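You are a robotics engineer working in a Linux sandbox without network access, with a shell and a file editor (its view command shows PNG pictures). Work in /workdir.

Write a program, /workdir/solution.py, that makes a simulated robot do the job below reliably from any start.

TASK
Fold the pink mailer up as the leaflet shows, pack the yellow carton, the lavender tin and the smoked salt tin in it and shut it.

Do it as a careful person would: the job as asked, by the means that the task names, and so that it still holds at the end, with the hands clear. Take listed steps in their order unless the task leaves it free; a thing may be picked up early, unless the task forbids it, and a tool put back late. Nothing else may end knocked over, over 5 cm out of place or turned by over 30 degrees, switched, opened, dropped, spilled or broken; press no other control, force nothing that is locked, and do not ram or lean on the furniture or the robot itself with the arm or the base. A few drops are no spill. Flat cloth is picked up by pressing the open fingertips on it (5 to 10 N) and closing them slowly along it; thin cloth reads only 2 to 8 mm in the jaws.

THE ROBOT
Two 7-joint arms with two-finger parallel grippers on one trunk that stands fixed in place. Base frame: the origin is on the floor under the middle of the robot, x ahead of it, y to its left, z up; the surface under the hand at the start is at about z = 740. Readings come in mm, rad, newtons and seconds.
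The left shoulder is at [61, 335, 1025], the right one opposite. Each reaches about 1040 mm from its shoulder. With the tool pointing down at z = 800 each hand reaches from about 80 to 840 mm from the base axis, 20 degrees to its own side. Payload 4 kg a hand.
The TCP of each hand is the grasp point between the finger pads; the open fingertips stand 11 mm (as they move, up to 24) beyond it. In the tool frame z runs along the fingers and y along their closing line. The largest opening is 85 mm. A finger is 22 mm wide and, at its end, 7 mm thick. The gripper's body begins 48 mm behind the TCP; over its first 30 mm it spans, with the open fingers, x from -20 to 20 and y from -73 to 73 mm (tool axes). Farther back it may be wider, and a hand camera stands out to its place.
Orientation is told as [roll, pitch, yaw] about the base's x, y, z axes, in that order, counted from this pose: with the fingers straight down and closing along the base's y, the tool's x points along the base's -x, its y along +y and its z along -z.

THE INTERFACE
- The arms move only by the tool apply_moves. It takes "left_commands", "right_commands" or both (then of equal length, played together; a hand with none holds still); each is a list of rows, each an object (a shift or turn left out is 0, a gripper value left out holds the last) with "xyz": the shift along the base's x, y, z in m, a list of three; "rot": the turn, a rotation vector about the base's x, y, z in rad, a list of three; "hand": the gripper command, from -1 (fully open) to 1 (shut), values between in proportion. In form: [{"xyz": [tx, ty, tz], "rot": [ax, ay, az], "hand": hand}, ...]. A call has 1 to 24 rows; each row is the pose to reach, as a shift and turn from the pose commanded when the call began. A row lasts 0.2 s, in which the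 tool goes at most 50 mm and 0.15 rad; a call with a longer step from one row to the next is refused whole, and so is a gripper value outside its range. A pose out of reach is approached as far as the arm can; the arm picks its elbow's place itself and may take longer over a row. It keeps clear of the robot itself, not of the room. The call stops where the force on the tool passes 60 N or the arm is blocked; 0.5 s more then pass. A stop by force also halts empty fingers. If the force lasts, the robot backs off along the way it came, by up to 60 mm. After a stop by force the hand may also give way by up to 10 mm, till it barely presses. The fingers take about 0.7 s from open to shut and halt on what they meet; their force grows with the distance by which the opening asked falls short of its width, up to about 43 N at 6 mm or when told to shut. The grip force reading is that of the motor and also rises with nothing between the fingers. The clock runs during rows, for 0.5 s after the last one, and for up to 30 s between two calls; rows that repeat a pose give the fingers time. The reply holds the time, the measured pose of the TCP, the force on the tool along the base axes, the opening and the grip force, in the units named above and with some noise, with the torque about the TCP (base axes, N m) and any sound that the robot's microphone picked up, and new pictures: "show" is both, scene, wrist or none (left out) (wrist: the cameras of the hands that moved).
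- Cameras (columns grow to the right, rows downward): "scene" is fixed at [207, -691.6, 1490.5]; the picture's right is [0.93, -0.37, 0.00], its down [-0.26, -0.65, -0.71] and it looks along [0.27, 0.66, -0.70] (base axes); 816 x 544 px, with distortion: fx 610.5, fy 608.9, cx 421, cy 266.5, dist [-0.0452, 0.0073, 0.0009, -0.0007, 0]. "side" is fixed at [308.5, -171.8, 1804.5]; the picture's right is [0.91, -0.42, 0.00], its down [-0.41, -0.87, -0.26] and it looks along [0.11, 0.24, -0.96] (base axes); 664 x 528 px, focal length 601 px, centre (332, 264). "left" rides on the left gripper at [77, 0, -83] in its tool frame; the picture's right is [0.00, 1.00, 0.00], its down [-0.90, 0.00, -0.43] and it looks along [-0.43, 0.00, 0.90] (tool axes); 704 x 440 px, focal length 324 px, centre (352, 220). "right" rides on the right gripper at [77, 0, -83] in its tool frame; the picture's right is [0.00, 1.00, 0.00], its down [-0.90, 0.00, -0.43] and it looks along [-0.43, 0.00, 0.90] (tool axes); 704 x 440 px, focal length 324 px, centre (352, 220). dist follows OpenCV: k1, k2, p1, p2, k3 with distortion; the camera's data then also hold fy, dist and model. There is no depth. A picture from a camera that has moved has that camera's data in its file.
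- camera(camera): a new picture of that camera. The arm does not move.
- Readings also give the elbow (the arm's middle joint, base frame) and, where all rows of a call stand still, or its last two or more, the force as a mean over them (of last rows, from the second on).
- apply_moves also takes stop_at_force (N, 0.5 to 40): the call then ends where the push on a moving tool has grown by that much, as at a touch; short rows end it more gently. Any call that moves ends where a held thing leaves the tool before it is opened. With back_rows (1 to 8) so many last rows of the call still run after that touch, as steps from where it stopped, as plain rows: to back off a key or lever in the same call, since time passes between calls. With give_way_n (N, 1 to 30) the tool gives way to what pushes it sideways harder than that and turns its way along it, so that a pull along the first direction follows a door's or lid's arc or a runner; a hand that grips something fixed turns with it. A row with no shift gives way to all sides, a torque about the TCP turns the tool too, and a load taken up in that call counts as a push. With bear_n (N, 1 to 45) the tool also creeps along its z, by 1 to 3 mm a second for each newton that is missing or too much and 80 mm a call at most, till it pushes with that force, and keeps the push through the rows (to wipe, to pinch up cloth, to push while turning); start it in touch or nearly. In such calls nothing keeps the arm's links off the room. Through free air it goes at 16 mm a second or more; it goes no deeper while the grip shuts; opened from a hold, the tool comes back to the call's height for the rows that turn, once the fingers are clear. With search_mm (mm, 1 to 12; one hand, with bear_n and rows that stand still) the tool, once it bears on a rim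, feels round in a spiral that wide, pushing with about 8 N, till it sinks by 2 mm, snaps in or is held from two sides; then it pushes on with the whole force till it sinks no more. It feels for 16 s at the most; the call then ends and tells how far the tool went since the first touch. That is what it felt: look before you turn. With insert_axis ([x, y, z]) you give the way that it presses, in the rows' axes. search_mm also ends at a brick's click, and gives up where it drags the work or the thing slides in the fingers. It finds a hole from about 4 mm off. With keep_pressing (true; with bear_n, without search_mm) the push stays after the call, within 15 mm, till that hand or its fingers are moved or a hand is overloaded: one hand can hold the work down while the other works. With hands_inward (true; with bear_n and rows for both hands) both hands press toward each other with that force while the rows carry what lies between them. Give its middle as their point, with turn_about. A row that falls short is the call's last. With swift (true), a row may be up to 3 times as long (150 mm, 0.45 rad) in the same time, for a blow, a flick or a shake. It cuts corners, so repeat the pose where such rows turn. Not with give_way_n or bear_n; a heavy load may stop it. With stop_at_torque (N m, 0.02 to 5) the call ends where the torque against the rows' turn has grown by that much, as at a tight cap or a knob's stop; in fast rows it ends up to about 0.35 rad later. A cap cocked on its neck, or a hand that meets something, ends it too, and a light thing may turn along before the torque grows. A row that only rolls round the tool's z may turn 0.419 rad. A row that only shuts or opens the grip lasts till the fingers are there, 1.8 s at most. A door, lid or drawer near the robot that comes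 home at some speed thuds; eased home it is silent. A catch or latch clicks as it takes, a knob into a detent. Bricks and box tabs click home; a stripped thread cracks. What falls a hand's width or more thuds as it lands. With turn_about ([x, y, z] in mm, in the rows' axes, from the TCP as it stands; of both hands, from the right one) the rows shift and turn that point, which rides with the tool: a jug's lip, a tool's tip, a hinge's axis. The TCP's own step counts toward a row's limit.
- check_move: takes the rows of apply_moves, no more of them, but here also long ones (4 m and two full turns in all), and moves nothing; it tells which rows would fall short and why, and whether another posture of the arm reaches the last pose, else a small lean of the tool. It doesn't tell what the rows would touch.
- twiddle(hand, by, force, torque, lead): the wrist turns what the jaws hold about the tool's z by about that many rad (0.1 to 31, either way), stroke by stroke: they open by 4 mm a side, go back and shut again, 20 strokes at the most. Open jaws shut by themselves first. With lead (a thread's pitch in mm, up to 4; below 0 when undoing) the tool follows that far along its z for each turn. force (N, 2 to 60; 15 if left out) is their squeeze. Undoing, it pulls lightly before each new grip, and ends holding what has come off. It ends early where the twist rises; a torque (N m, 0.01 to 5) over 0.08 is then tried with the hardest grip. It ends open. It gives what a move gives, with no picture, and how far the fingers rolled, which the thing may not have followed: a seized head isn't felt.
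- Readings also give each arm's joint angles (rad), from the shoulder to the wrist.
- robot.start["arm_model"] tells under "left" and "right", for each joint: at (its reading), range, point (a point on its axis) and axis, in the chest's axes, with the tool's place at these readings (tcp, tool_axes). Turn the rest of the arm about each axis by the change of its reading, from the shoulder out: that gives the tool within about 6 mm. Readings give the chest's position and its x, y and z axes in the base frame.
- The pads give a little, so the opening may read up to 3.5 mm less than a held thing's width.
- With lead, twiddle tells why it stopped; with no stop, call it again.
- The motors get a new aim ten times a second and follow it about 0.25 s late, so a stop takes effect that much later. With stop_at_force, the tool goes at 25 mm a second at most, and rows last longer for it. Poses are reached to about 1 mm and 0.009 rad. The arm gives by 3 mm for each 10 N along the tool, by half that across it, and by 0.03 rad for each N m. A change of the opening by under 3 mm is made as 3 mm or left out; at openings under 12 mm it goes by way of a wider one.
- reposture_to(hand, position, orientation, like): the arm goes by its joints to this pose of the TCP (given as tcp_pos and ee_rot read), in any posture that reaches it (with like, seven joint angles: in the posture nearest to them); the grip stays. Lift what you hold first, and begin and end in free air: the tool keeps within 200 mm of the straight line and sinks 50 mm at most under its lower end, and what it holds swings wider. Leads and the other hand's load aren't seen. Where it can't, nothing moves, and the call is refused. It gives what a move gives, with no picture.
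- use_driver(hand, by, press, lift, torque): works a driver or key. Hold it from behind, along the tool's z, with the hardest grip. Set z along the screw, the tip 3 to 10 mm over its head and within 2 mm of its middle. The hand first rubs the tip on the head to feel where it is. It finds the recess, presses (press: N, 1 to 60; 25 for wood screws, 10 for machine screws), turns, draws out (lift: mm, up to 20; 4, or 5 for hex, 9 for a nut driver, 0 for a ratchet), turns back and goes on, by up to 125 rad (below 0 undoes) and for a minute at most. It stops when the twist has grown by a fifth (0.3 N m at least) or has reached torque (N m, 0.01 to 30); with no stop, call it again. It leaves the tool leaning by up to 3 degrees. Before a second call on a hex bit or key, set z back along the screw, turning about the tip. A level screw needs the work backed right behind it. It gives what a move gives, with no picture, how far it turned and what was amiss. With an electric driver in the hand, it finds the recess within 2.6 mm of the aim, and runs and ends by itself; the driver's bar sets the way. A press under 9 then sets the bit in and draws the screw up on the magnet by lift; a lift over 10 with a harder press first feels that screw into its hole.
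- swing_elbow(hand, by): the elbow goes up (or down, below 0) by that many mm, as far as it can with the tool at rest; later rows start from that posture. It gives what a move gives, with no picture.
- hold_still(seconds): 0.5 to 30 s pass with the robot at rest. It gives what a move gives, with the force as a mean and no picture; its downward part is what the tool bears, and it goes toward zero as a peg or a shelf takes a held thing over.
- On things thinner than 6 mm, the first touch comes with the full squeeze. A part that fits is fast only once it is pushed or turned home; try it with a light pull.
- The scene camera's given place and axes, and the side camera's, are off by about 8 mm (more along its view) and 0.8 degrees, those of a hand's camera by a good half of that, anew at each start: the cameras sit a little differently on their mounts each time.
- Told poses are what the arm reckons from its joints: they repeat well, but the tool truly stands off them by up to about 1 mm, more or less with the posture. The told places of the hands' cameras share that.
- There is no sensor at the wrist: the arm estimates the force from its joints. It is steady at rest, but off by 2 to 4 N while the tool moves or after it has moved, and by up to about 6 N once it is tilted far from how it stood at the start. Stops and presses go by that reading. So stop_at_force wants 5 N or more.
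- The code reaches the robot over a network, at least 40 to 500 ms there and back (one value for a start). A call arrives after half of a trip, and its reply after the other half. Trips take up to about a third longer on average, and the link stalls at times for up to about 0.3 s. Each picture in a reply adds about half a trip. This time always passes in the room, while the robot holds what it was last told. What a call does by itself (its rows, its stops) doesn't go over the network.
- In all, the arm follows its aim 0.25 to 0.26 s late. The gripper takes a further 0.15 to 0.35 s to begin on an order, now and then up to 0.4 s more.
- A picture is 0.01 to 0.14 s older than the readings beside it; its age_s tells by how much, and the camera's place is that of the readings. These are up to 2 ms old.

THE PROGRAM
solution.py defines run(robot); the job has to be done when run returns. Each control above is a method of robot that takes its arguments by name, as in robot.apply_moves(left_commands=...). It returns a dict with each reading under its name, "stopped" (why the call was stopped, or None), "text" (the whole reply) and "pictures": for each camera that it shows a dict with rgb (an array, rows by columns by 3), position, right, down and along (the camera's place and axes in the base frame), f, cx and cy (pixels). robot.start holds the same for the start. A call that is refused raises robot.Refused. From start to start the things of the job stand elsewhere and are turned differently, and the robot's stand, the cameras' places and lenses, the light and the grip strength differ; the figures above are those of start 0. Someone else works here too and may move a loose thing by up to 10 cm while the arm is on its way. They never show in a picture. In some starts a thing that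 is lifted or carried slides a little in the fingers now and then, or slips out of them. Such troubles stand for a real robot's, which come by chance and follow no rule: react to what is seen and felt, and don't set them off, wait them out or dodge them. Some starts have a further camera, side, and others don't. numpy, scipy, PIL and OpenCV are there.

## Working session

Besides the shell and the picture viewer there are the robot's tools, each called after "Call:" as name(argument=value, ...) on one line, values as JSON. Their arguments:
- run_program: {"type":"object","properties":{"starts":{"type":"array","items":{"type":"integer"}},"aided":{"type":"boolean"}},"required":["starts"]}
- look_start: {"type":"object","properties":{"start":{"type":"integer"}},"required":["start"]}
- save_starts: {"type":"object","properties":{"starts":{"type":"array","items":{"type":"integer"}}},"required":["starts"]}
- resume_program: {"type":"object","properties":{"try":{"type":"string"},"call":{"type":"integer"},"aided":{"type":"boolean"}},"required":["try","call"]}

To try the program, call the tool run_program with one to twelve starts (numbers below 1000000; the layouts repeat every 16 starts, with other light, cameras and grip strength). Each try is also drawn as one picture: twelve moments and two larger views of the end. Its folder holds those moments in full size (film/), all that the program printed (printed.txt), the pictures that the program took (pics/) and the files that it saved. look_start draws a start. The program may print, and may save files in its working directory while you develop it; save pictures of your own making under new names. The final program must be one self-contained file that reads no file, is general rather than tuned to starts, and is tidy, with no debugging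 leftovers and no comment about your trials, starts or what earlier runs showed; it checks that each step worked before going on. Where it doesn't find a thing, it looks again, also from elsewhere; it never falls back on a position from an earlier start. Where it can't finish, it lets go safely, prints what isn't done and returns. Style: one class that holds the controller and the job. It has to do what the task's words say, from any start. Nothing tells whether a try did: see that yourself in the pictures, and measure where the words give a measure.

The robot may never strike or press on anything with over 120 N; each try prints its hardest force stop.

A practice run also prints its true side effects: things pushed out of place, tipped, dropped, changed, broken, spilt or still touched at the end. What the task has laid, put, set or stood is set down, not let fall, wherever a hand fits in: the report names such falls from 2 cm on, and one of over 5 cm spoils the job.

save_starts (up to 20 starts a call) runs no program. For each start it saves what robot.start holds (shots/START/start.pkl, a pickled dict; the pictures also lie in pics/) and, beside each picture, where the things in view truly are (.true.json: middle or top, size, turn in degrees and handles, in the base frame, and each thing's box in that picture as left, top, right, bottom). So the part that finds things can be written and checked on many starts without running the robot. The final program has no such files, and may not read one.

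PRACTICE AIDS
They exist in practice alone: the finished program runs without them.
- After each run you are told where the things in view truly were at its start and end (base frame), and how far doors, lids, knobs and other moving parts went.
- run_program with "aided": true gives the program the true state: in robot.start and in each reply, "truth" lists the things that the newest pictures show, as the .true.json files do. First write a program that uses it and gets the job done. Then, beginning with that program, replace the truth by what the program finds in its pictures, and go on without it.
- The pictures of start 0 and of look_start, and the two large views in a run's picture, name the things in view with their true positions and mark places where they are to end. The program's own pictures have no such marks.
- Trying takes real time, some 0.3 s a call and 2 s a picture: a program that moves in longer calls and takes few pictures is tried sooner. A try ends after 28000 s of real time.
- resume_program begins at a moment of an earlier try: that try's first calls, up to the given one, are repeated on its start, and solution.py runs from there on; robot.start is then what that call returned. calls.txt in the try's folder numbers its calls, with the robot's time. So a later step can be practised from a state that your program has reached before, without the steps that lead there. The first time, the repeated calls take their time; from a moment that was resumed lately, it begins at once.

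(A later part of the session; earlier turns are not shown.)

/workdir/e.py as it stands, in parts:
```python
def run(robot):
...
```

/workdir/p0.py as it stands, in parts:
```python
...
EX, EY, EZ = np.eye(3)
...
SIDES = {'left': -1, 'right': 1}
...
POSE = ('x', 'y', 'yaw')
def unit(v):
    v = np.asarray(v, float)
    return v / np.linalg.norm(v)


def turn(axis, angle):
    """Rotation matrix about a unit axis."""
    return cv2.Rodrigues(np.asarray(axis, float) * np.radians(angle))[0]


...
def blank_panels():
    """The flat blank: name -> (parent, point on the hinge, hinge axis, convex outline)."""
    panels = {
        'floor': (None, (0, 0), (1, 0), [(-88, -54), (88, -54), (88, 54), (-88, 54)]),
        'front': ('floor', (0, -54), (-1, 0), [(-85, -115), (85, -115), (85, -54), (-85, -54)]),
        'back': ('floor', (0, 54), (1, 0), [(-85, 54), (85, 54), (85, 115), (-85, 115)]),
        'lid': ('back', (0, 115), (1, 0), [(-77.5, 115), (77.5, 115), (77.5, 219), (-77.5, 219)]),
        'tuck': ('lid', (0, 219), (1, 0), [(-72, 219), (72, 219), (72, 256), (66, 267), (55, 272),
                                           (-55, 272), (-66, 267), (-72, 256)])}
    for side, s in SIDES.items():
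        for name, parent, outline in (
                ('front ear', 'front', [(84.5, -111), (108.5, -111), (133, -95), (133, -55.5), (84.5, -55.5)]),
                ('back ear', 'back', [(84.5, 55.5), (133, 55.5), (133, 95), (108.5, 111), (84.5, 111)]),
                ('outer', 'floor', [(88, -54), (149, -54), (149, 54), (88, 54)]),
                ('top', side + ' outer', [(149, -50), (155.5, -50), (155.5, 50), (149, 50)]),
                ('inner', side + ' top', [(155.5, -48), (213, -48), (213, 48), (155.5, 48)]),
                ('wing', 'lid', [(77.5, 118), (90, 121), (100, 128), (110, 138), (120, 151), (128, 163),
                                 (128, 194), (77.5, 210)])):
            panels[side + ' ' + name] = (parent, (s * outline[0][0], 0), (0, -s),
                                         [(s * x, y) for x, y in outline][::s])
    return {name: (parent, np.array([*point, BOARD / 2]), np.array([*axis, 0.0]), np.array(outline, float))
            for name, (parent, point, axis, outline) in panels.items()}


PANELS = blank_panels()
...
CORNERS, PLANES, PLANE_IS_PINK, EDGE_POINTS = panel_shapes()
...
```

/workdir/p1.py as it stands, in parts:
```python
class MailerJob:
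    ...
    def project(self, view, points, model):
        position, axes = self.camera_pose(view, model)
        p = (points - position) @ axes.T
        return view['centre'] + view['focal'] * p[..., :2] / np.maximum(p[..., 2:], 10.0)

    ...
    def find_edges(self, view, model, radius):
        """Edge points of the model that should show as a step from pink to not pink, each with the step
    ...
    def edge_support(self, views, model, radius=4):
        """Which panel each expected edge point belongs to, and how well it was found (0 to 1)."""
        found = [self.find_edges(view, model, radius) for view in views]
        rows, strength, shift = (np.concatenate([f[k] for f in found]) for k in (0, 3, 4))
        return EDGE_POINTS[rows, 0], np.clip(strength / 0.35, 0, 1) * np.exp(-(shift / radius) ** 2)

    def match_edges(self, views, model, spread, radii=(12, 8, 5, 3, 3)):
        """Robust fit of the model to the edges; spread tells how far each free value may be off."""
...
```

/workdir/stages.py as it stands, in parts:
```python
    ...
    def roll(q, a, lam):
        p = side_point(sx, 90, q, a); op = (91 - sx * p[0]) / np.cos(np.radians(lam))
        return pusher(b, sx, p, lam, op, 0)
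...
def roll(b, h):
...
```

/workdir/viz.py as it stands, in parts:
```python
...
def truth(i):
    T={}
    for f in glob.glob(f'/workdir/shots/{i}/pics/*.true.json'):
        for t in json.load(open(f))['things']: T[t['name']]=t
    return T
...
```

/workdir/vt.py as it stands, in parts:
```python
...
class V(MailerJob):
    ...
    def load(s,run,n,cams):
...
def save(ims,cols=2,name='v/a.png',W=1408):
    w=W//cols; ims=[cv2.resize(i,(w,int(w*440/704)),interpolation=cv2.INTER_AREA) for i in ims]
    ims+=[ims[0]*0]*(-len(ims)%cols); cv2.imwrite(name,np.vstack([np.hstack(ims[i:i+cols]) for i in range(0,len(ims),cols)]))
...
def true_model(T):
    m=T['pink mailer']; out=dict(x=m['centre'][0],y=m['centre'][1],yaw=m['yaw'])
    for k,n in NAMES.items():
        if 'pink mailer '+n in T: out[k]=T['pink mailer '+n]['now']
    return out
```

View /workdir/v/a.png

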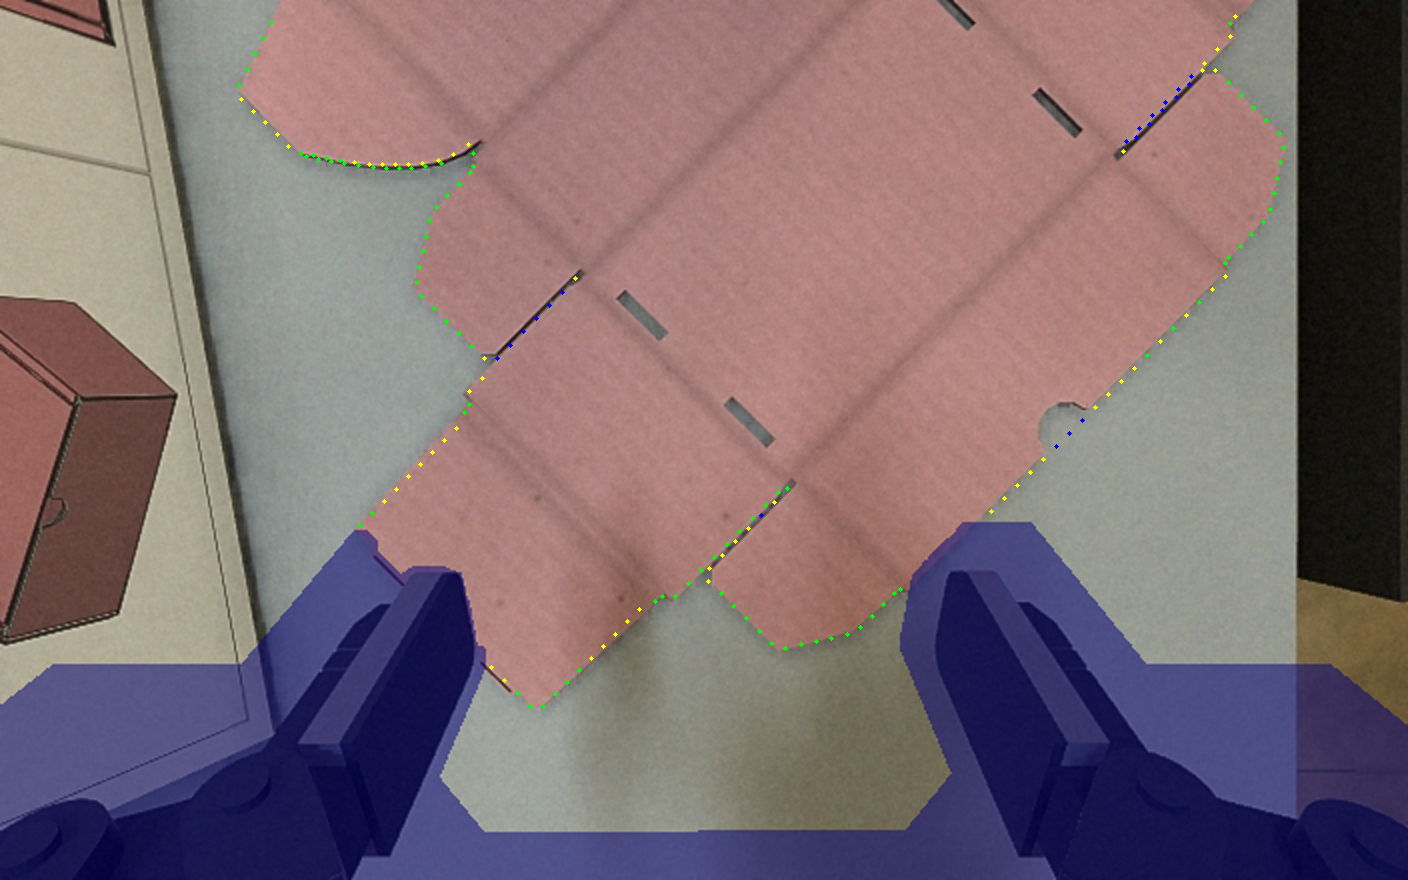

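```bash
cd /workdir; cat > t1.py <<'E'
from vt import *
acc={}
names=list(PANELS)
tops=[]
for st in (2,4,9,14,0,8):
    j=V(); run='044_start%d/'%st
    ns_=sorted({int(os.path.basename(f)[:3]) for f in glob.glob('runs/%spics/*_left.png'%run)})[1:]
    vs=sum([j.load(run[:-1],n,('left','right')) for n in ns_],[])
    T=true_model(j.T); m={**j.model,**{k:T[k] for k in POSE}}
    for v in vs:
        h=v['name']; m2=j.match_edges([v],m,{(h,k):10 if k<3 else 1 for k in range(6)},(20,14,10,7,5,4,4))
        xs=np.arange(-230,230,.25); ys=np.arange(285,-125,-.25); X,Y=np.meshgrid(xs,ys)
        P=np.stack([X,Y,np.full_like(X,3)],-1)@turn(EZ,m['yaw']).T+[m['x'],m['y'],740]
        uv=j.project(v,P,m2).astype(np.float32)
        im=cv2.remap(v['rgb'].astype(np.float32),uv,None,cv2.INTER_LINEAR); w=cv2.remap((~v['hidden']).astype(np.float32),uv,None,cv2.INTER_LINEAR)
        pk=cv2.remap(v['pink'],uv,None,cv2.INTER_LINEAR)
        acc['im']=acc.get('im',0)+im*w[...,None]; acc['w']=acc.get('w',0)+w; acc['p']=acc.get('p',0)+pk*w
for k in acc: acc[k]=acc[k][:,1:]+acc[k][:,1:][:,::-1]
im=acc['im']/acc['w'][...,None].clip(1e-3); pk=acc['p']/acc['w'].clip(1e-3)
np.save('v/pk.npy',pk)
x0=-229.75
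def cross(p,d,L=6):
    t=np.arange(-L,L,.1); q=np.array(p)+t[:,None]*np.array(d)
    v=cv2.remap(pk,np.float32(np.stack([(q[:,0]-x0)*4,(285-q[:,1])*4],-1))[None],None,cv2.INTER_LINEAR)[0]
    i=np.argmax(v<0.5); return t[i]
for n,(_,_,_,o) in PANELS.items():
    if n.startswith('left') or n=='floor': continue
    out=[]
    for a,b in zip(o,np.roll(o,-1,0)):
        t=unit(b-a); nn=np.array([t[1],-t[0]]); r=[cross(a+(b-a)*f,nn,4) for f in (.15,.4,.6,.85)]
        if max(r)>-3.9: out.append('%s>%s %s'%(a,b,np.round(r,1)))
    print(n,*out,sep='\n   ')
im=np.clip((im[:,900:]-60)*1.6,0,255).astype(np.uint8)[...,::-1].copy()
for n,(_,_,_,o) in PANELS.items(): cv2.polylines(im,[np.int32(np.round(np.stack([(o[:,0]-x0)*4-900,(285-o[:,1])*4],-1)))],True,(0,255,0),1)
cv2.imwrite('v/a.png',np.rot90(im))
E
python3 t1.py
```

```text
front
   [ -85. -115.]>[  85. -115.] [-0.5 -0.3 -0.3 -0.5]
back
lid
tuck
   [ 72. 219.]>[ 72. 256.] [0.1 0.1 0.1 0. ]
   [ 72. 256.]>[ 66. 267.] [-0.5 -0.4 -0.6 -0.9]
   [ 66. 267.]>[ 55. 272.] [-1.  -0.4 -0.1 -0.3]
   [ 55. 272.]>[-55. 272.] [0.2 0.2 0.2 0.2]
   [-55. 272.]>[-66. 267.] [-0.3 -0.1 -0.4 -1. ]
   [-66. 267.]>[-72. 256.] [-0.9 -0.6 -0.4 -0.5]
   [-72. 256.]>[-72. 219.] [0.  0.1 0.1 0.1]
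right front ear
   [  84.5 -111. ]>[ 108.5 -111. ] [1.  0.6 0.4 0. ]
   [ 108.5 -111. ]>[133. -95.] [0.  0.5 0.7 1.1]
   [133. -95.]>[133.  -55.5] [0.4 0.3 0.3 0.2]
right back ear
   [133.   55.5]>[133.  95.] [0.1 0.3 0.3 0.3]
   [133.  95.]>[108.5 111. ] [ 1.1  0.7  0.3 -0.1]
   [108.5 111. ]>[ 84.5 111. ] [0.  0.4 0.7 1.1]
right outer
   [ 88. -54.]>[149. -54.] [-4. -4. -4.  1.]
   [149.  54.]>[88. 54.] [ 1.6 -4.  -4.  -4. ]
right top
   [149. -50.]>[155.5 -50. ] [0.9 0.7 0.6 0.5]
   [155.5  50. ]>[149.  50.] [1.1 1.2 1.2 1.5]
right inner
   [155.5 -48. ]>[213. -48.] [2.1 1.5 1.1 0.6]
   [213. -48.]>[213.  48.] [ 2.5 -0.1 -0.3  2.4]
   [213.  48.]>[155.5  48. ] [0.7 1.5 2.1 2.8]
right wing
   [ 77.5 118. ]>[ 90. 121.] [-4.   2.3  1.9  1.4]
   [ 90. 121.]>[100. 128.] [1.4 1.6 1.6 1.6]
   [100. 128.]>[110. 138.] [1.7 1.7 1.8 1.7]
   [110. 138.]>[120. 151.] [1.6 1.7 1.7 1.6]
   [120. 151.]>[128. 163.] [1.3 1.3 1.2 0.7]
   [128. 163.]>[128. 194.] [-0.3 -0.3 -0.4 -0.3]
   [128. 194.]>[ 77.5 210. ] [-0.6  0.   0.3  0.8]
```

View /workdir/v/a.png

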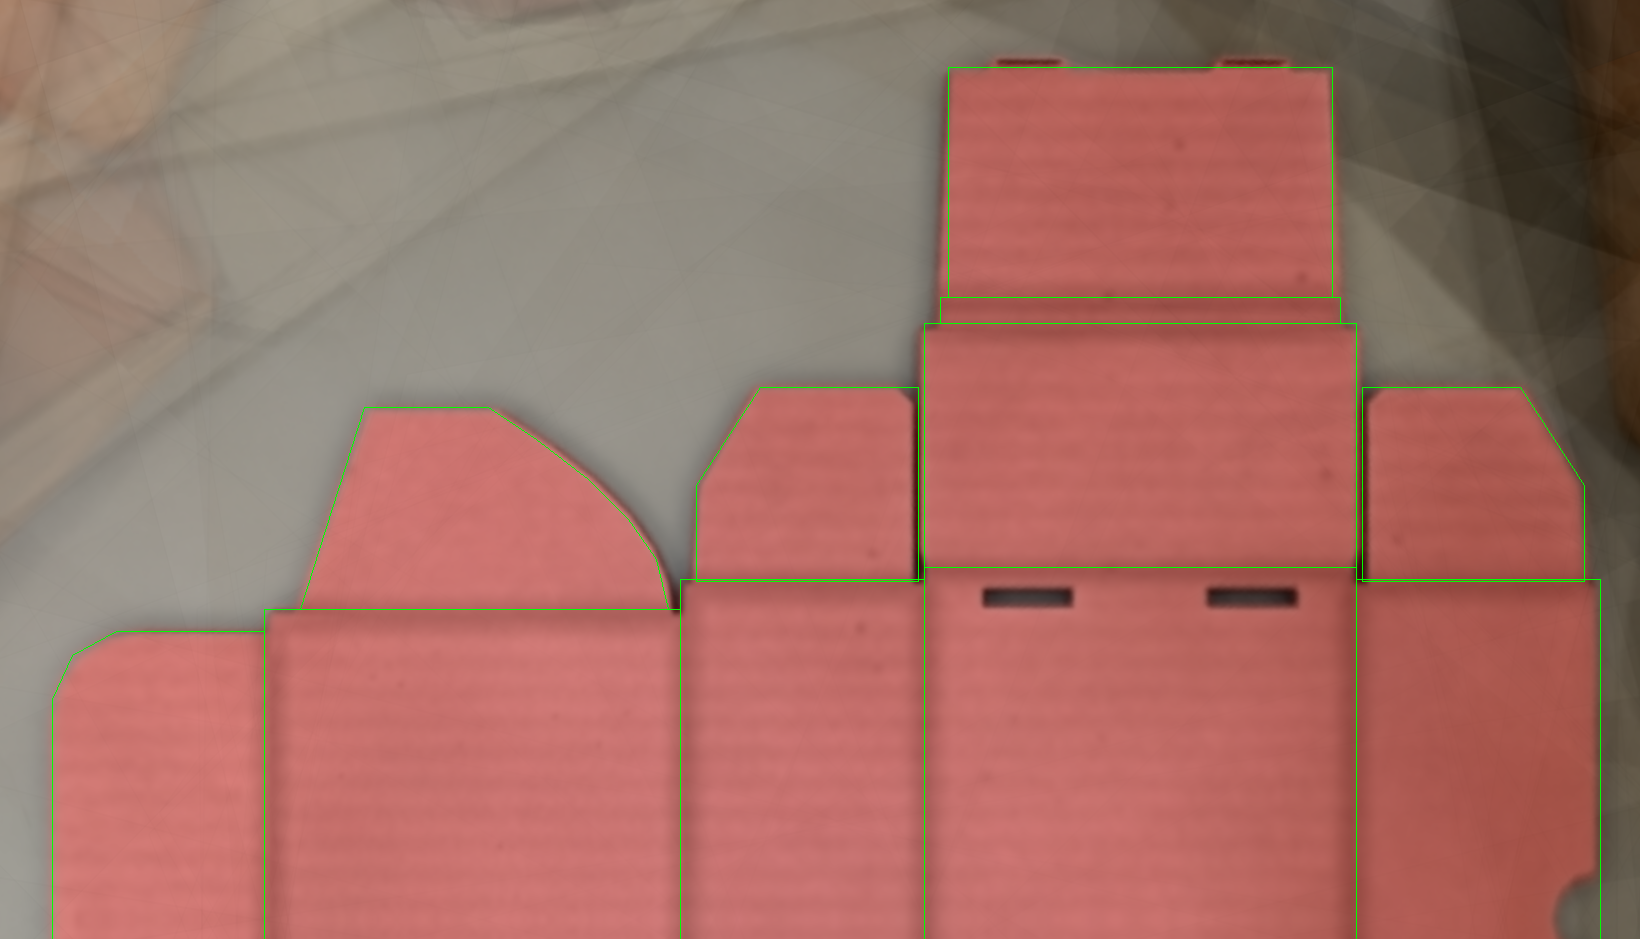

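```bash
cd /workdir; python3 - <<'E'
s=open('p0.py').read()
s=s.replace("[(-85, -115), (85, -115), (85, -54), (-85, -54)]","[(-85, -114.3), (85, -114.3), (85, -54), (-85, -54)]")
s=s.replace("""(72, 256), (66, 267), (55, 272),
                                           (-55, 272), (-66, 267), (-72, 256)]""","""(72, 256), (65.5, 266.5), (55, 272),
                                           (-55, 272), (-65.5, 266.5), (-72, 256)]""")
s=s.replace("[(84.5, -111), (108.5, -111), (133, -95), (133, -55.5), (84.5, -55.5)]","[(84.5, -112), (108, -111), (133, -96), (133, -57), (84.5, -57)]")
s=s.replace("[(84.5, 55.5), (133, 55.5), (133, 95), (108.5, 111), (84.5, 111)]","[(84.5, 57), (133, 57), (133, 96), (108, 111), (84.5, 112)]")
s=s.replace("[(88, -54), (149, -54), (149, 54), (88, 54)]","[(88, -55.3), (149, -55.3), (149, 55.3), (88, 55.3)]")
s=s.replace("[(149, -50), (155.5, -50), (155.5, 50), (149, 50)]","[(149, -50.5), (155.5, -50.5), (155.5, 50.5), (149, 50.5)]")
s=s.replace("[(155.5, -48), (213, -48), (213, 48), (155.5, 48)]","[(155.5, -50.5), (213, -48), (213, 48), (155.5, 50.5)]")
s=s.replace("""[(77.5, 118), (90, 121), (100, 128), (110, 138), (120, 151), (128, 163),
                                 (128, 194), (77.5, 210)]""","""[(77.5, 116), (90, 119.5), (101, 126.5), (111, 137), (121, 150), (127.7, 161),
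                                 (127.7, 193.5), (77.5, 211)]""")
open('p0.py','w').write(s)
E
python3 t1.py | tr '\n' ' ' | sed 's/   */ /g'; cat > t2.py <<'E'
from vt import *
for st in (2,4,9,14,0,8):
    j=V(); run='044_start%d/'%st
    ns_=sorted({int(os.path.basename(f)[:3]) for f in glob.glob('runs/%spics/*_left.png'%run)})[1:]
    vs=sum([j.load(run[:-1],n,('left','right')) for n in ns_],[])
    T=true_model(j.T); m={**j.model,**{k:T[k] for k in POSE}}
    sp=dict(x=30,y=30,yaw=10); sp.update({(h,k):5 if k<3 else 0.5 for h in SIDES for k in range(6)})
    m2=j.match_edges(vs,m,sp,(20,16,14,10,7,5,4,3))
    print(st,np.array([m2[k]-T[k] for k in POSE]),*[np.array([m2[h,k] for k in range(6)]) for h in SIDES],np.array([j.edge_support([v],m2,3)[1].mean() for v in vs]))
    print('    ',*[np.array([q[k]-m2[k] for k in POSE]) for q in [j.match_edges([v],m2,dict(x=30,y=30,yaw=10)) for v in vs]])
    print('    ',[json.load(open('runs/%spics/%03d_%s.json'%(run,n,h)))['age_s'] for n in ns_ for h in SIDES])
E
python3 t2.py
```

```text
front [ -85. -114.3]>[ 85. -114.3] [0. 0.1 0.1 0. ] back lid tuck [ 72. 219.]>[ 72. 256.] [ 0. 0.1 0.1 -0.1] [ 72. 256.]>[ 65.5 266.5] [-0.6 -0.2 -0.3 -0.4] [ 65.5 266.5]>[ 55. 272.] [-0.5 -0.1 0.1 -0.3] [ 55. 272.]>[-55. 272.] [0.2 0.1 0.1 0.2] [-55. 272.]>[-65.5 266.5] [-0.3 0.1 -0.1 -0.5] [-65.5 266.5]>[-72. 256.] [-0.4 -0.3 -0.2 -0.6] [-72. 256.]>[-72. 219.] [-0.1 0.1 0.1 0. ] right front ear [ 84.5 -112. ]>[ 108. -111.] [ 0.1 0. 0. -0.1] [ 108. -111.]>[133. -96.] [0.2 0.4 0.4 0.5] [133. -96.]>[133. -57.] [0.5 0.4 0.4 0.4] right back ear [133. 57.]>[133. 96.] [0.5 0.5 0.5 0.5] [133. 96.]>[108. 111.] [0.5 0.3 0.2 0.1] [108. 111.]>[ 84.5 112. ] [-0.2 0. 0.1 0.3] right outer [ 88. -55.3]>[149. -55.3] [-4. -4. -4. -0.1] [149. 55.3]>[88. 55.3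] [ 0.3 -4. -4. -4. ] right top [149. -50.5]>[155.5 -50.5] [0.6 0.4 0.3 0.2] [155.5 50.5]>[149. 50.5] [0.7 0.7 0.8 1.1] right inner [155.5 -50.5]>[213. -48.] [0.3 0.3 0.4 0.4] [213. -48.]>[213. 48.] [ 2.7 0.1 -0.1 2.6] [213. 48.]>[155.5 50.5] [0.4 0.5 0.6 0.7] right wing [ 77.5 116. ]>[ 90. 119.5] [-4. 0.7 0.5 0.1] [ 90. 119.5]>[101. 126.5] [0.1 0.3 0.2 0. ] [101. 126.5]>[111. 137.] [0.1 0.3 0.4 0.4] [111. 137.]>[121. 150.] [0.4 0.4 0.5 0.4] [121. 150.]>[127.7 161. ] [0.2 0.3 0.4 0.3] [127.7 161. ]>[127.7 193.5] [0.1 0.1 0.1 0.1] [127.7 193.5]>[ 77.5 211. ] [-0.2 0. 0. 0.1] 2 [-2.22 -3.53  0.49] [-1.79 -1.85 -0.28 -0.43  0.15  0.16] [-3.84 -6.31  5.01 -0.06 -0.2   0.23] [0.73 0.89 0.47 0.81 0.41 0.9 ]
     [-1.01  0.46  0.31] [-0.15 -0.17 -0.01] [ 4.68  4.39 -0.45] [-0.09 -0.3   0.06] [ 5.25  6.9  -0.24] [ 0.18  0.07 -0.04]
     [0.044, 0.028, 0.037, 0.021, 0.031, 0.015]
4 [ 0.26  1.43 -0.45] [ 2.6   3.16 -5.07  0.56  0.15  0.04] [ 2.18 -1.87  3.01  0.28 -0.14 -0.28] [0.84 0.86 0.81 0.72 0.82 0.76]
     [-1.27  0.82 -0.14] [-0.29 -0.91  0.08] [-0.8   0.69 -0.22] [ 0.6  -0.55  0.03] [ 0.04  0.58 -0.07] [ 0.67 -0.74  0.07]
     [0.035, 0.042, 0.03, 0.037, 0.032, 0.039]
9 [ 0.91 -0.35  0.52] [ 0.39 -0.45  0.85  0.63 -0.13  0.23] [ 2.9  -5.01  7.03  0.27 -0.6   0.69] [0.72 0.78 0.74 0.81 0.88 0.79]
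     [-0.44  1.88 -0.13] [-0.37 -1.59  0.09] [-0.45  1.64 -0.25] [-0.49 -1.25  0.15] [ 0.27  0.87 -0.17] [ 0.1  -1.28  0.05]
     [0.044, 0.018, 0.043, 0.018, 0.047, 0.021]
14 [-0.64  0.12  0.56] [ 1.87 -0.14 -4.19  0.02  0.2   0.31] [ 1.98 -4.91 -1.06  1.01 -0.38  0.27] [0.95 0.56 0.77 0.86 0.89 0.3 ]
     [-0.24  0.06  0.04] [-4.26 -2.28 -0.02] [0.18 0.18 0.05] [ 0.38 -0.19 -0.06] [ 0.29  0.29 -0.08] [ 3.46 -4.87 -0.42]
     [0.026, 0.039, 0.016, 0.028, 0.035, 0.048]
0 [-0.22  0.71 -0.66] [ 2.42  0.93 -4.41  0.14  0.23 -0.64] [-1.61 -2.83  7.03 -0.1   0.23  0.12] [0.78 0.81 0.71 0.58 0.82 0.71]
     [-1.12  2.22 -0.23] [ 0.5  -2.83  0.21] [-1.22  1.28 -0.23] [ 1.17 -2.57  0.09] [ 0.24  0.66 -0.08] [ 1.05 -2.23  0.21]
     [0.037, 0.044, 0.026, 0.033, 0.042, 0.049]
8 [ 0.31  1.06 -0.12] [ 0.26 -3.73  0.9   0.5   0.34 -0.34] [-1.    0.73  2.71  0.16 -0.17 -0.07] [0.69 0.75 0.75 0.71 0.77 0.83]
     [-1.36  3.43 -0.37] [-0.18 -2.42  0.2 ] [-1.51  2.01 -0.32] [-0.17 -2.01  0.29] [-0.27  2.21 -0.44] [ 0.52 -1.53  0.23]
     [0.025, 0.04, 0.029, 0.044, 0.023, 0.037]
```

```bash
cd /workdir; cat > t2.py <<'E'
from vt import *
data={}
for st in (2,4,9,14,0,8):
    j=V(); run='044_start%d/'%st
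    ns_=sorted({int(os.path.basename(f)[:3]) for f in glob.glob('runs/%spics/*_left.png'%run)})[1:]
    vs=sum([j.load(run[:-1],n,('left','right')) for n in ns_],[])
    T=true_model(j.T); m={**j.model,**{k:T[k] for k in POSE}}; D=[]
    for v in vs:
        h=v['name']; m2=j.match_edges([v],m,{(h,k):10 if k<3 else 1 for k in range(6)},(20,14,10,7,5,4,4))
        rows,px,n,s_,sh=j.find_edges(v,m2,3); ok=(s_>.3)&(abs(sh)<1.5)
        D.append((v,EDGE_POINTS[rows[ok],1:4],px[ok],n[ok]))
    def res(p,mode):
        out=[]
        for v,P,px,n in D:
            i=v['name']=='right'; mm={(v['name'],k):p[3+6*i+k] for k in range(6)}
            Q=(P*(1+(p[21]/100 if 's' in mode else 0)))@turn(EZ,T['yaw']+p[2]).T+[T['x']+p[0],T['y']+p[1],740]
            if 'o' in mode: Q=Q-p[15+3*i:18+3*i]
            if 'r' in mode: Q=(Q-[T['x'],T['y'],740])@cv2.Rodrigues(np.radians(p[22+3*i:25+3*i]))[0]+[T['x'],T['y'],740]
            vv=dict(v); 
            if 'f' in mode: vv['focal']=v['focal']*(1+p[28+i]/100)
            out.append(((j.project(vv,Q,mm)-px)*n).sum(1))
        return np.concatenate(out+[p[3:15]/np.tile([5,5,5,.5,.5,.5],2),p[15:21]/2,p[21:]/1])
    for mode in ('','s','f','o','or','ors'):
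        r=least_squares(res,np.zeros(30),args=(mode,)); p=r.x
        print(st,'%3s'%mode,'rms %.2f'%np.sqrt((r.fun**2).mean()),p[:3],p[3:9],p[9:15],*([p[15:21]] if 'o' in mode else []),*([p[21]] if 's' in mode else []),*([p[22:28]] if 'r' in mode else []),*([p[28:]] if 'f' in mode else []))
E
python3 t2.py
```

```text
2     rms 1.67 [-0.73 -0.95  0.14] [ 3.45 -3.25  2.81  0.03  0.75 -0.22] [-4.38 -8.7   3.41  0.27 -0.22 -0.05]
2   s rms 0.54 [-1.28  0.12 -0.07] [ 1.77 -1.44 -1.55 -0.15  0.52 -0.34] [-3.1  -6.29 -0.02 -0.01 -0.02 -0.31] 1.809083351741287
2   f rms 1.67 [-0.6  -0.94  0.14] [ 3.76 -4.   -0.02  0.18  0.81 -0.2 ] [-4.67 -9.59 -0.04  0.45 -0.29 -0.03] [1.01 1.26]
2   o rms 0.53 [-0.6  -1.07  0.13] [ 1.36 -1.1   4.97 -0.37  0.42 -0.19] [-3.05 -6.12  5.97 -0.16 -0.03 -0.12] [-0.38 -2.19  1.56  0.38  2.19  1.06]
2  or rms 0.51 [-0.65 -1.11  0.26] [ 0.95 -1.12  4.46 -0.34  0.34 -0.02] [-3.49 -6.03  5.95 -0.17 -0.12 -0.02] [-0.79 -2.25  1.11  0.79  2.25  1.05] [ 0.18 -0.1  -0.02 -0.08  0.1   0.02]
2 ors rms 0.49 [-1.19 -0.51  0.22] [ 1.38 -1.37  1.66 -0.27  0.41 -0.05] [-3.61 -6.16  2.97 -0.11 -0.13 -0.05] [-0.7  -0.8   1.34  0.7   0.8   1.14] 1.1016830411926137 [ 0.12 -0.1  -0.02 -0.01  0.08  0.02]
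4     rms 0.90 [ 0.26  1.32 -0.43] [ 2.65  3.35 -5.43  0.53  0.1   0.19] [ 2.33 -1.57  2.7   0.26 -0.08 -0.27]
4   s rms 0.55 [ 0.23  0.8  -0.37] [ 1.97  4.47 -6.91  0.41  0.01  0.25] [ 2.96 -0.88  1.01  0.22 -0.01 -0.23] 0.7474102207936099
4   f rms 0.90 [ 0.29  1.32 -0.43] [ 2.74  3.03 -6.62  0.6   0.13  0.18] [ 2.27 -1.71  2.15  0.29 -0.09 -0.28] [0.41 0.2 ]
4   o rms 0.54 [ 0.66  1.21 -0.15] [ 1.43  4.64 -3.51  0.27 -0.1   0.44] [ 2.78 -0.73  3.48  0.14 -0.06 -0.02] [-0.52 -0.87  1.33  0.52  0.87  0.43]
4  or rms 0.53 [ 0.32  1.24 -0.25] [ 2.17  4.43 -3.48  0.31  0.05  0.27] [ 2.88 -0.72  3.47  0.14 -0.04 -0.06] [-0.14 -0.87  1.3   0.13  0.87  0.39] [ 0.11  0.2   0.06  0.02 -0.01 -0.06]
4 ors rms 0.52 [ 0.14  0.77 -0.24] [ 2.35  4.43 -5.35  0.34  0.07  0.26] [ 2.62 -0.85  1.76  0.18 -0.08 -0.03] [-0.14  0.02  1.4   0.14 -0.02  0.51] 0.6708716745393315 [ 0.07  0.2   0.08  0.07 -0.02 -0.08]
9     rms 1.07 [ 1.04 -0.28  0.45] [ 0.11 -2.44  0.93  0.98 -0.14  0.26] [ 2.68 -4.73  7.3   0.18 -0.64  0.56]
9   s rms 0.57 [ 0.31 -0.12  0.4 ] [-0.82 -0.44 -1.55  0.7  -0.26  0.28] [ 3.23 -2.96  4.98 -0.07 -0.54  0.43] 1.1345478433177083
9   f rms 1.05 [ 1.15 -0.25  0.43] [ 0.32 -3.81 -4.67  1.23 -0.07  0.26] [ 2.55 -5.42  4.01  0.32 -0.67  0.54] [1.98 1.22]
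9   o rms 0.60 [ 1.16 -0.18  0.31] [-0.73 -0.33  2.21  0.6  -0.25  0.19] [ 3.45 -2.8   8.27 -0.15 -0.49  0.33] [ 0.24 -1.4   0.67 -0.24  1.4   0.28]
9  or rms 0.55 [1.08 0.03 0.14] [-0.64 -0.27  1.77  0.63 -0.2  -0.02] [ 4.   -2.53  7.56 -0.16 -0.38  0.23] [ 0.62 -1.64  0.24 -0.62  1.64 -0.87] [ 0.26  0.01  0.05 -0.31 -0.14 -0.05]
9 ors rms 0.53 [0.26 0.16 0.16] [-0.49 -0.54 -1.38  0.71 -0.18  0.01] [ 3.95 -2.86  4.43 -0.06 -0.39  0.24] [ 0.6  -0.03  0.37 -0.6   0.03 -0.79] 1.1888155452256013 [ 0.2  -0.03  0.04 -0.23 -0.19 -0.04]
14     rms 1.53 [-1.33 -1.53  0.37] [ 4.46 -1.75 -4.89  0.22  0.59  0.1 ] [-1.45  1.08  0.03  0.3  -0.67  0.21]
14   s rms 0.58 [-1.41 -0.47  0.25] [ 3.13 -0.29 -8.43  0.11  0.43  0.06] [ 0.02  3.15 -2.92  0.1  -0.46  0.07] 1.5380349629406243
14   f rms 1.53 [-1.33 -1.53  0.37] [ 4.46 -1.75 -4.87  0.22  0.59  0.1 ] [-1.45  1.08  0.04  0.3  -0.67  0.21] [-0.01 -0.  ]
14   o rms 0.56 [-0.91 -1.51  0.17] [ 2.92 -0.03 -3.15 -0.03  0.4  -0.04] [ 0.6   3.27  2.61 -0.06 -0.36  0.01] [ 0.24 -1.89  0.92 -0.24  1.89  1.25]
14  or rms 0.54 [-0.78 -1.53  0.31] [ 2.12 -0.23 -3.86  0.03  0.26  0.15] [ 0.46  3.23  2.52 -0.04 -0.39  0.09] [-0.17 -1.94  0.2   0.17  1.94  1.1 ] [ 0.04 -0.25 -0.04 -0.05 -0.05  0.04]
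14 ors rms 0.53 [-1.07 -0.95  0.3 ] [ 2.41 -0.35 -6.12  0.08  0.3   0.13] [ 0.25  3.25  0.25 -0.01 -0.43  0.09] [-0.19 -0.82  0.29  0.19  0.82  1.25] 0.8402691383824722 [-0.02 -0.26 -0.01  0.   -0.05  0.01]
0     rms 1.35 [ 0.22  0.11 -0.51] [ 2.27 -0.59 -4.64  0.38  0.22 -0.45] [-2.72 -5.38  7.51  0.32  0.07  0.21]
0   s rms 0.59 [-0.4  -0.48 -0.4 ] [ 1.04  2.18 -7.56  0.03  0.05 -0.23] [-1.07 -3.47  3.74  0.07  0.31  0.22] 1.5075585255792006
0   f rms 1.34 [ 0.33  0.08 -0.5 ] [ 2.31 -1.34 -7.8   0.53  0.24 -0.45] [-2.9  -6.18  4.17  0.48  0.02  0.2 ] [1.12 1.2 ]
0   o rms 0.58 [ 0.17  0.68 -0.99] [ 1.71  2.06 -2.34 -0.07  0.22 -0.76] [ 0.21 -3.16  8.57 -0.11  0.59 -0.33] [ 1.33 -1.86  1.05 -1.33  1.85  0.84]
0  or rms 0.54 [-0.08  0.71 -1.08] [ 2.11  2.21 -2.42 -0.09  0.3  -0.92] [ 0.33 -3.14  8.15 -0.09  0.61 -0.37] [ 1.68 -2.07  0.98 -1.68  2.07  0.54] [ 0.12  0.12  0.06 -0.28  0.05 -0.06]
0 ors rms 0.52 [-0.88  0.24 -1.04] [ 2.38  2.13 -5.75 -0.02  0.34 -0.9 ] [-0.1  -3.42  5.17 -0.02  0.53 -0.33] [ 1.63 -0.46  1.11 -1.63  0.46  0.88] 1.2153892505063646 [ 0.03  0.1   0.08 -0.21  0.04 -0.08]
8     rms 1.39 [ 0.64  1.2  -0.07] [-0.86 -4.75  1.07  0.7   0.2  -0.11] [-1.39 -1.57  2.8   0.53 -0.26 -0.12]
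8   s rms 0.53 [-0.34  0.89 -0.02] [-1.79 -2.19 -2.08  0.37  0.06  0.07] [ 0.25  1.63 -0.92  0.09 -0.01 -0.17] 1.6269098326540279
8   f rms 1.37 [ 0.73  1.16 -0.05] [-0.81 -5.43 -1.74  0.83  0.22 -0.11] [-1.63 -2.56 -1.9   0.72 -0.32 -0.12] [1.02 1.68]
8   o rms 0.57 [0.86 1.21 0.01] [-2.07 -1.97  2.45  0.26  0.02  0.12] [ 0.34  1.94  4.39 -0.09  0.01 -0.14] [-0.15 -2.04  0.13  0.15  2.04  0.96]
8  or rms 0.52 [ 0.47  1.29 -0.08] [-1.43 -1.47  2.58  0.17  0.15 -0.05] [ 0.35  2.25  4.28 -0.14 -0.   -0.14] [ 0.16 -2.29  0.39 -0.16  2.29  0.98] [ 0.12  0.23  0.09 -0.21  0.15 -0.09]
8 ors rms 0.50 [-0.35  1.03 -0.04] [-1.37 -1.77 -0.64  0.27  0.15 -0.01] [ 0.06  1.95  1.17 -0.05 -0.05 -0.13] [ 0.08 -0.64  0.44 -0.08  0.64  1.16] 1.2072412083126527 [ 0.05  0.18  0.07 -0.14  0.12 -0.07]
```

```bash
cd /workdir; cat > t1.py <<'E'
from vt import *
A={}
for i in range(16):
    T=viz.truth(i); m=T['pink mailer']; 
    l,r=T['pink mailer left inner wall'],T['pink mailer right inner wall']
    X=unit(np.array(r['handles'][0][:2])-l['handles'][0][:2]); R=np.array([X,[-X[1],X[0]]])
    for n,t in T.items():
        if 'pivot' in t:
            for k in ('pivot','centre','handles'):
                if k in t: A.setdefault((n.replace('left','').replace('right','')[12:].strip(),k),[]).append(abs(R@(np.ravel(t[k])[:2]-m['centre'][:2])))
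    print(i,m['size'],round(np.linalg.norm(np.array(r['handles'][0][:2])-l['handles'][0][:2]),1),end='; ')
print()
for k,v in sorted(A.items()): print(k,np.mean(v,0),np.std(v,0))
E
python3 t1.py
```

```text
Traceback (most recent call last):
  File "/workdir/t1.py", line 5, in <module>
    l,r=T['pink mailer left inner wall'],T['pink mailer right inner wall']
        ~^^^^^^^^^^^^^^^^^^^^^^^^^^^^^^^
KeyError: 'pink mailer left inner wall'
```

```bash
cd /workdir; cat > t1.py <<'E'
from vt import *
A={}
for i in range(16):
    T=viz.truth(i); m=T['pink mailer']; 
    ax=[t['axis'] for n,t in T.items() if 'axis' in t]
    print(i,m['size'],len(T),end='; ')
    R=turn(EZ,m['yaw'])[:2,:2].T
    for n,t in T.items():
        if 'pivot' in t:
            for k in ('pivot','centre','handles'):
                if k in t: A.setdefault((n.replace('left','').replace('right','')[12:].strip(),k),[]).append(abs(R@(np.ravel(t[k])[:2]-m['centre'][:2])))
print()
for k,v in sorted(A.items()): print(k,np.mean(v,0),np.std(v,0),len(v))
E
python3 t1.py
```

```text
0 [176.0, 108.0, 3.0] 16; 1 [176.0, 108.0, 3.0] 16; 2 [176.0, 108.0, 3.0] 16; 3 [176.0, 108.0, 3.0] 16; 4 [176.0, 108.0, 3.0] 16; 5 [176.0, 108.0, 3.0] 16; 6 [176.0, 108.0, 3.0] 16; 7 [176.0, 108.0, 3.0] 16; 8 [176.0, 108.0, 3.0] 16; 9 [176.0, 108.0, 3.0] 16; 10 [176.0, 108.0, 3.0] 16; 11 [176.0, 108.0, 3.0] 16; 12 [176.0, 108.0, 3.0] 16; 13 [176.0, 108.0, 3.0] 16; 14 [176.0, 108.0, 3.0] 16; 15 [176.0, 108.0, 3.0] 16; 
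('back ear', 'centre') [108.63  83.  ] [0.6  0.66] 25
('back ear', 'handles') [126.83  79.13] [0.67 0.8 ] 25
('back ear', 'pivot') [84.79 85.19] [0.69 0.6 ] 25
('back wall', 'centre') [ 0.52 84.68] [0.4  0.44] 16
('back wall', 'pivot') [ 0.43 53.91] [0.36 0.33] 16
('front ear', 'centre') [108.69  83.14] [0.67 0.71] 15
('front ear', 'handles') [126.87  79.33] [0.84 0.8 ] 15
('front ear', 'pivot') [84.93 85.27] [0.7  0.61] 15
('front wall', 'centre') [ 0.52 84.03] [0.27 0.51] 8
('front wall', 'pivot') [ 0.47 53.99] [0.43 0.29] 8
('inner wall', 'centre') [186.14   0.73] [0.48 0.39] 16
('inner wall', 'handles') [208.47   0.88] [0.38 0.43] 16
('inner wall', 'pivot') [156.05   0.69] [0.43 0.52] 16
('lid', 'centre') [  0.76 167.3 ] [0.63 0.57] 13
('lid', 'pivot') [  0.71 114.9 ] [0.53 0.48] 13
('lid wing', 'centre') [ 99.52 167.75] [1.   0.61] 19
('lid wing', 'handles') [121.23 178.17] [1.12 0.72] 19
('lid wing', 'pivot') [ 77.07 165.49] [1.08 0.59] 19
('outer wall', 'centre') [118.87   0.5 ] [0.48 0.42] 19
('outer wall', 'pivot') [88.26  0.43] [0.47 0.31] 19
('tuck flap', 'centre') [  1.25 246.72] [0.58 0.19] 7
('tuck flap', 'handles') [  1.31 265.57] [0.72 0.48] 7
('tuck flap', 'pivot') [  1.06 219.58] [0.53 0.29] 7
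('wall top', 'centre') [152.79   0.7 ] [0.45 0.51] 17
('wall top', 'pivot') [149.21   0.61] [0.36 0.51] 17
```

```bash
cd /workdir; cat > t2.py <<'E'
from vt import *
names=list(PANELS); keys={}; 
def side_of(row):
    n=names[int(row[0])]; o=PANELS[n][3]; p=row[1:3].copy(); t=row[4:6]; nn=np.array([t[1],-t[0]])
    m=nn.copy()
    if p[0]<0: m[0]=-m[0]
    k=n.replace('left ','').replace('right ','')
    if k in('front ear',): k='back ear'; m[1]=-m[1]
    if k in('inner','outer','top'): m[1]=abs(m[1])
    k=(k,int(round(np.degrees(np.arctan2(m[1],abs(m[0]) if k=='tuck' else m[0])))))
    return keys.setdefault(k,len(keys)),nn
S=[]
for st in (2,4,9,14,0,8):
    j=V(); run='044_start%d/'%st
    ns_=sorted({int(os.path.basename(f)[:3]) for f in glob.glob('runs/%spics/*_left.png'%run)})[1:]
    vs=sum([j.load(run[:-1],n,('left','right')) for n in ns_],[])
    T=true_model(j.T); m={**j.model,**{k:T[k] for k in POSE}}; D=[]
    for v in vs:
        h=v['name']; m2=j.match_edges([v],m,{(h,k):10 if k<3 else 1 for k in range(6)},(20,14,10,7,5,4,4))
        rows,px,n,s_,sh=j.find_edges(v,m2,3); ok=(s_>.3)&(abs(sh)<1.8)
        sd=[side_of(r) for r in EDGE_POINTS[rows[ok]]]
        D.append((v,EDGE_POINTS[rows[ok],1:4],px[ok],n[ok],np.array([s[0] for s in sd]),np.array([[*s[1],0] for s in sd])))
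    S.append((T,D))
K=len(keys)
def res(q):
    out=[q[:K]/5]
    for si,(T,D) in enumerate(S):
        p=q[K+21*si:K+21*si+21]
        for v,P,px,n,ki,nn in D:
            i=v['name']=='right'; mm={(v['name'],k):p[3+6*i+k] for k in range(6)}
            Q=(P+q[ki,None]*nn)@turn(EZ,T['yaw']+p[2]).T+[T['x']+p[0],T['y']+p[1],740]-p[15+3*i:18+3*i]
            out.append(((j.project(v,Q,mm)-px)*n).sum(1))
        out+=[p[:3]/.3,p[3:15]/np.tile([5,5,5,.5,.5,.5],2),p[15:21]/1.0]
    return np.concatenate(out)
r=least_squares(res,np.zeros(K+21*6),loss='soft_l1'); q=r.x
cnt=np.bincount(np.concatenate([d[4] for T,D in S for d in D]))
print('rms',np.sqrt((r.fun**2).mean()))
print([(k,round(float(q[i]),1),int(cnt[i])) for k,i in sorted(keys.items())])
for si in range(6): p=q[K+21*si:K+21*si+21]; print(p[:3],p[3:9],p[9:15],p[15:])
E
python3 t2.py
```

```text
rms 0.46228319526740486
[(('back', 0), 0.8, 8), (('back', 90), 0.6, 44), (('back ear', -90), -0.7, 61), (('back ear', 0), 2.1, 674), (('back ear', 59), 1.8, 555), (('back ear', 88), 1.0, 462), (('front', -90), 1.0, 419), (('front', 0), 1.2, 3), (('inner', 0), 2.9, 348), (('inner', 88), 0.8, 873), (('lid', 0), 0.6, 64), (('lid', 90), 1.7, 49), (('outer', 0), 1.6, 92), (('outer', 90), 0.4, 318), (('top', 90), 0.9, 109), (('tuck', 0), 0.7, 325), (('tuck', 32), 1.6, 77), (('tuck', 62), 2.4, 67), (('tuck', 90), 2.8, 283), (('wing', -74), -0.9, 108), (('wing', -58), -0.4, 165), (('wing', -44), 0.2, 254), (('wing', -38), 0.5, 237), (('wing', -31), 0.7, 143), (('wing', 0), 1.6, 269), (('wing', 71), 2.2, 337)]
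[-0.13 -0.04  0.06] [ 1.19 -1.29  1.24 -0.27  0.41 -0.24] [-3.56 -6.29  2.38 -0.06 -0.08 -0.17] [ 0.76 -0.29  1.03  1.16  1.19  0.55]
[ 0.05  0.06 -0.24] [ 2.05  4.24 -6.7   0.4   0.01  0.34] [ 3.15 -1.25 -0.17  0.27 -0.01 -0.11] [-0.71  0.07  1.21  0.06 -1.02 -0.03]
[ 0.05 -0.03  0.43] [-0.94 -0.37 -1.2   0.67 -0.28  0.26] [ 3.26 -3.21  4.87  0.   -0.54  0.53] [-0.3   0.39  0.35 -0.31 -0.01 -0.08]
[-0.14 -0.09  0.19] [ 2.67 -0.37 -6.87  0.07  0.38 -0.03] [ 0.12  2.94 -1.02  0.06 -0.43  0.05] [1.3  0.24 0.5  0.83 1.19 0.84]
[-0.03  0.03 -0.8 ] [ 1.75  2.22 -6.15  0.    0.18 -0.63] [-0.1  -3.53  5.13  0.03  0.51 -0.13] [ 1.26 -0.53  0.35 -0.48  0.19  0.39]
[0.01 0.12 0.02] [-1.72 -2.13 -0.78  0.35  0.06  0.06] [ 0.38  1.74  0.97  0.02 -0.   -0.1 ] [-0.18 -1.4  -0.14  0.12 -0.47  0.52]
```

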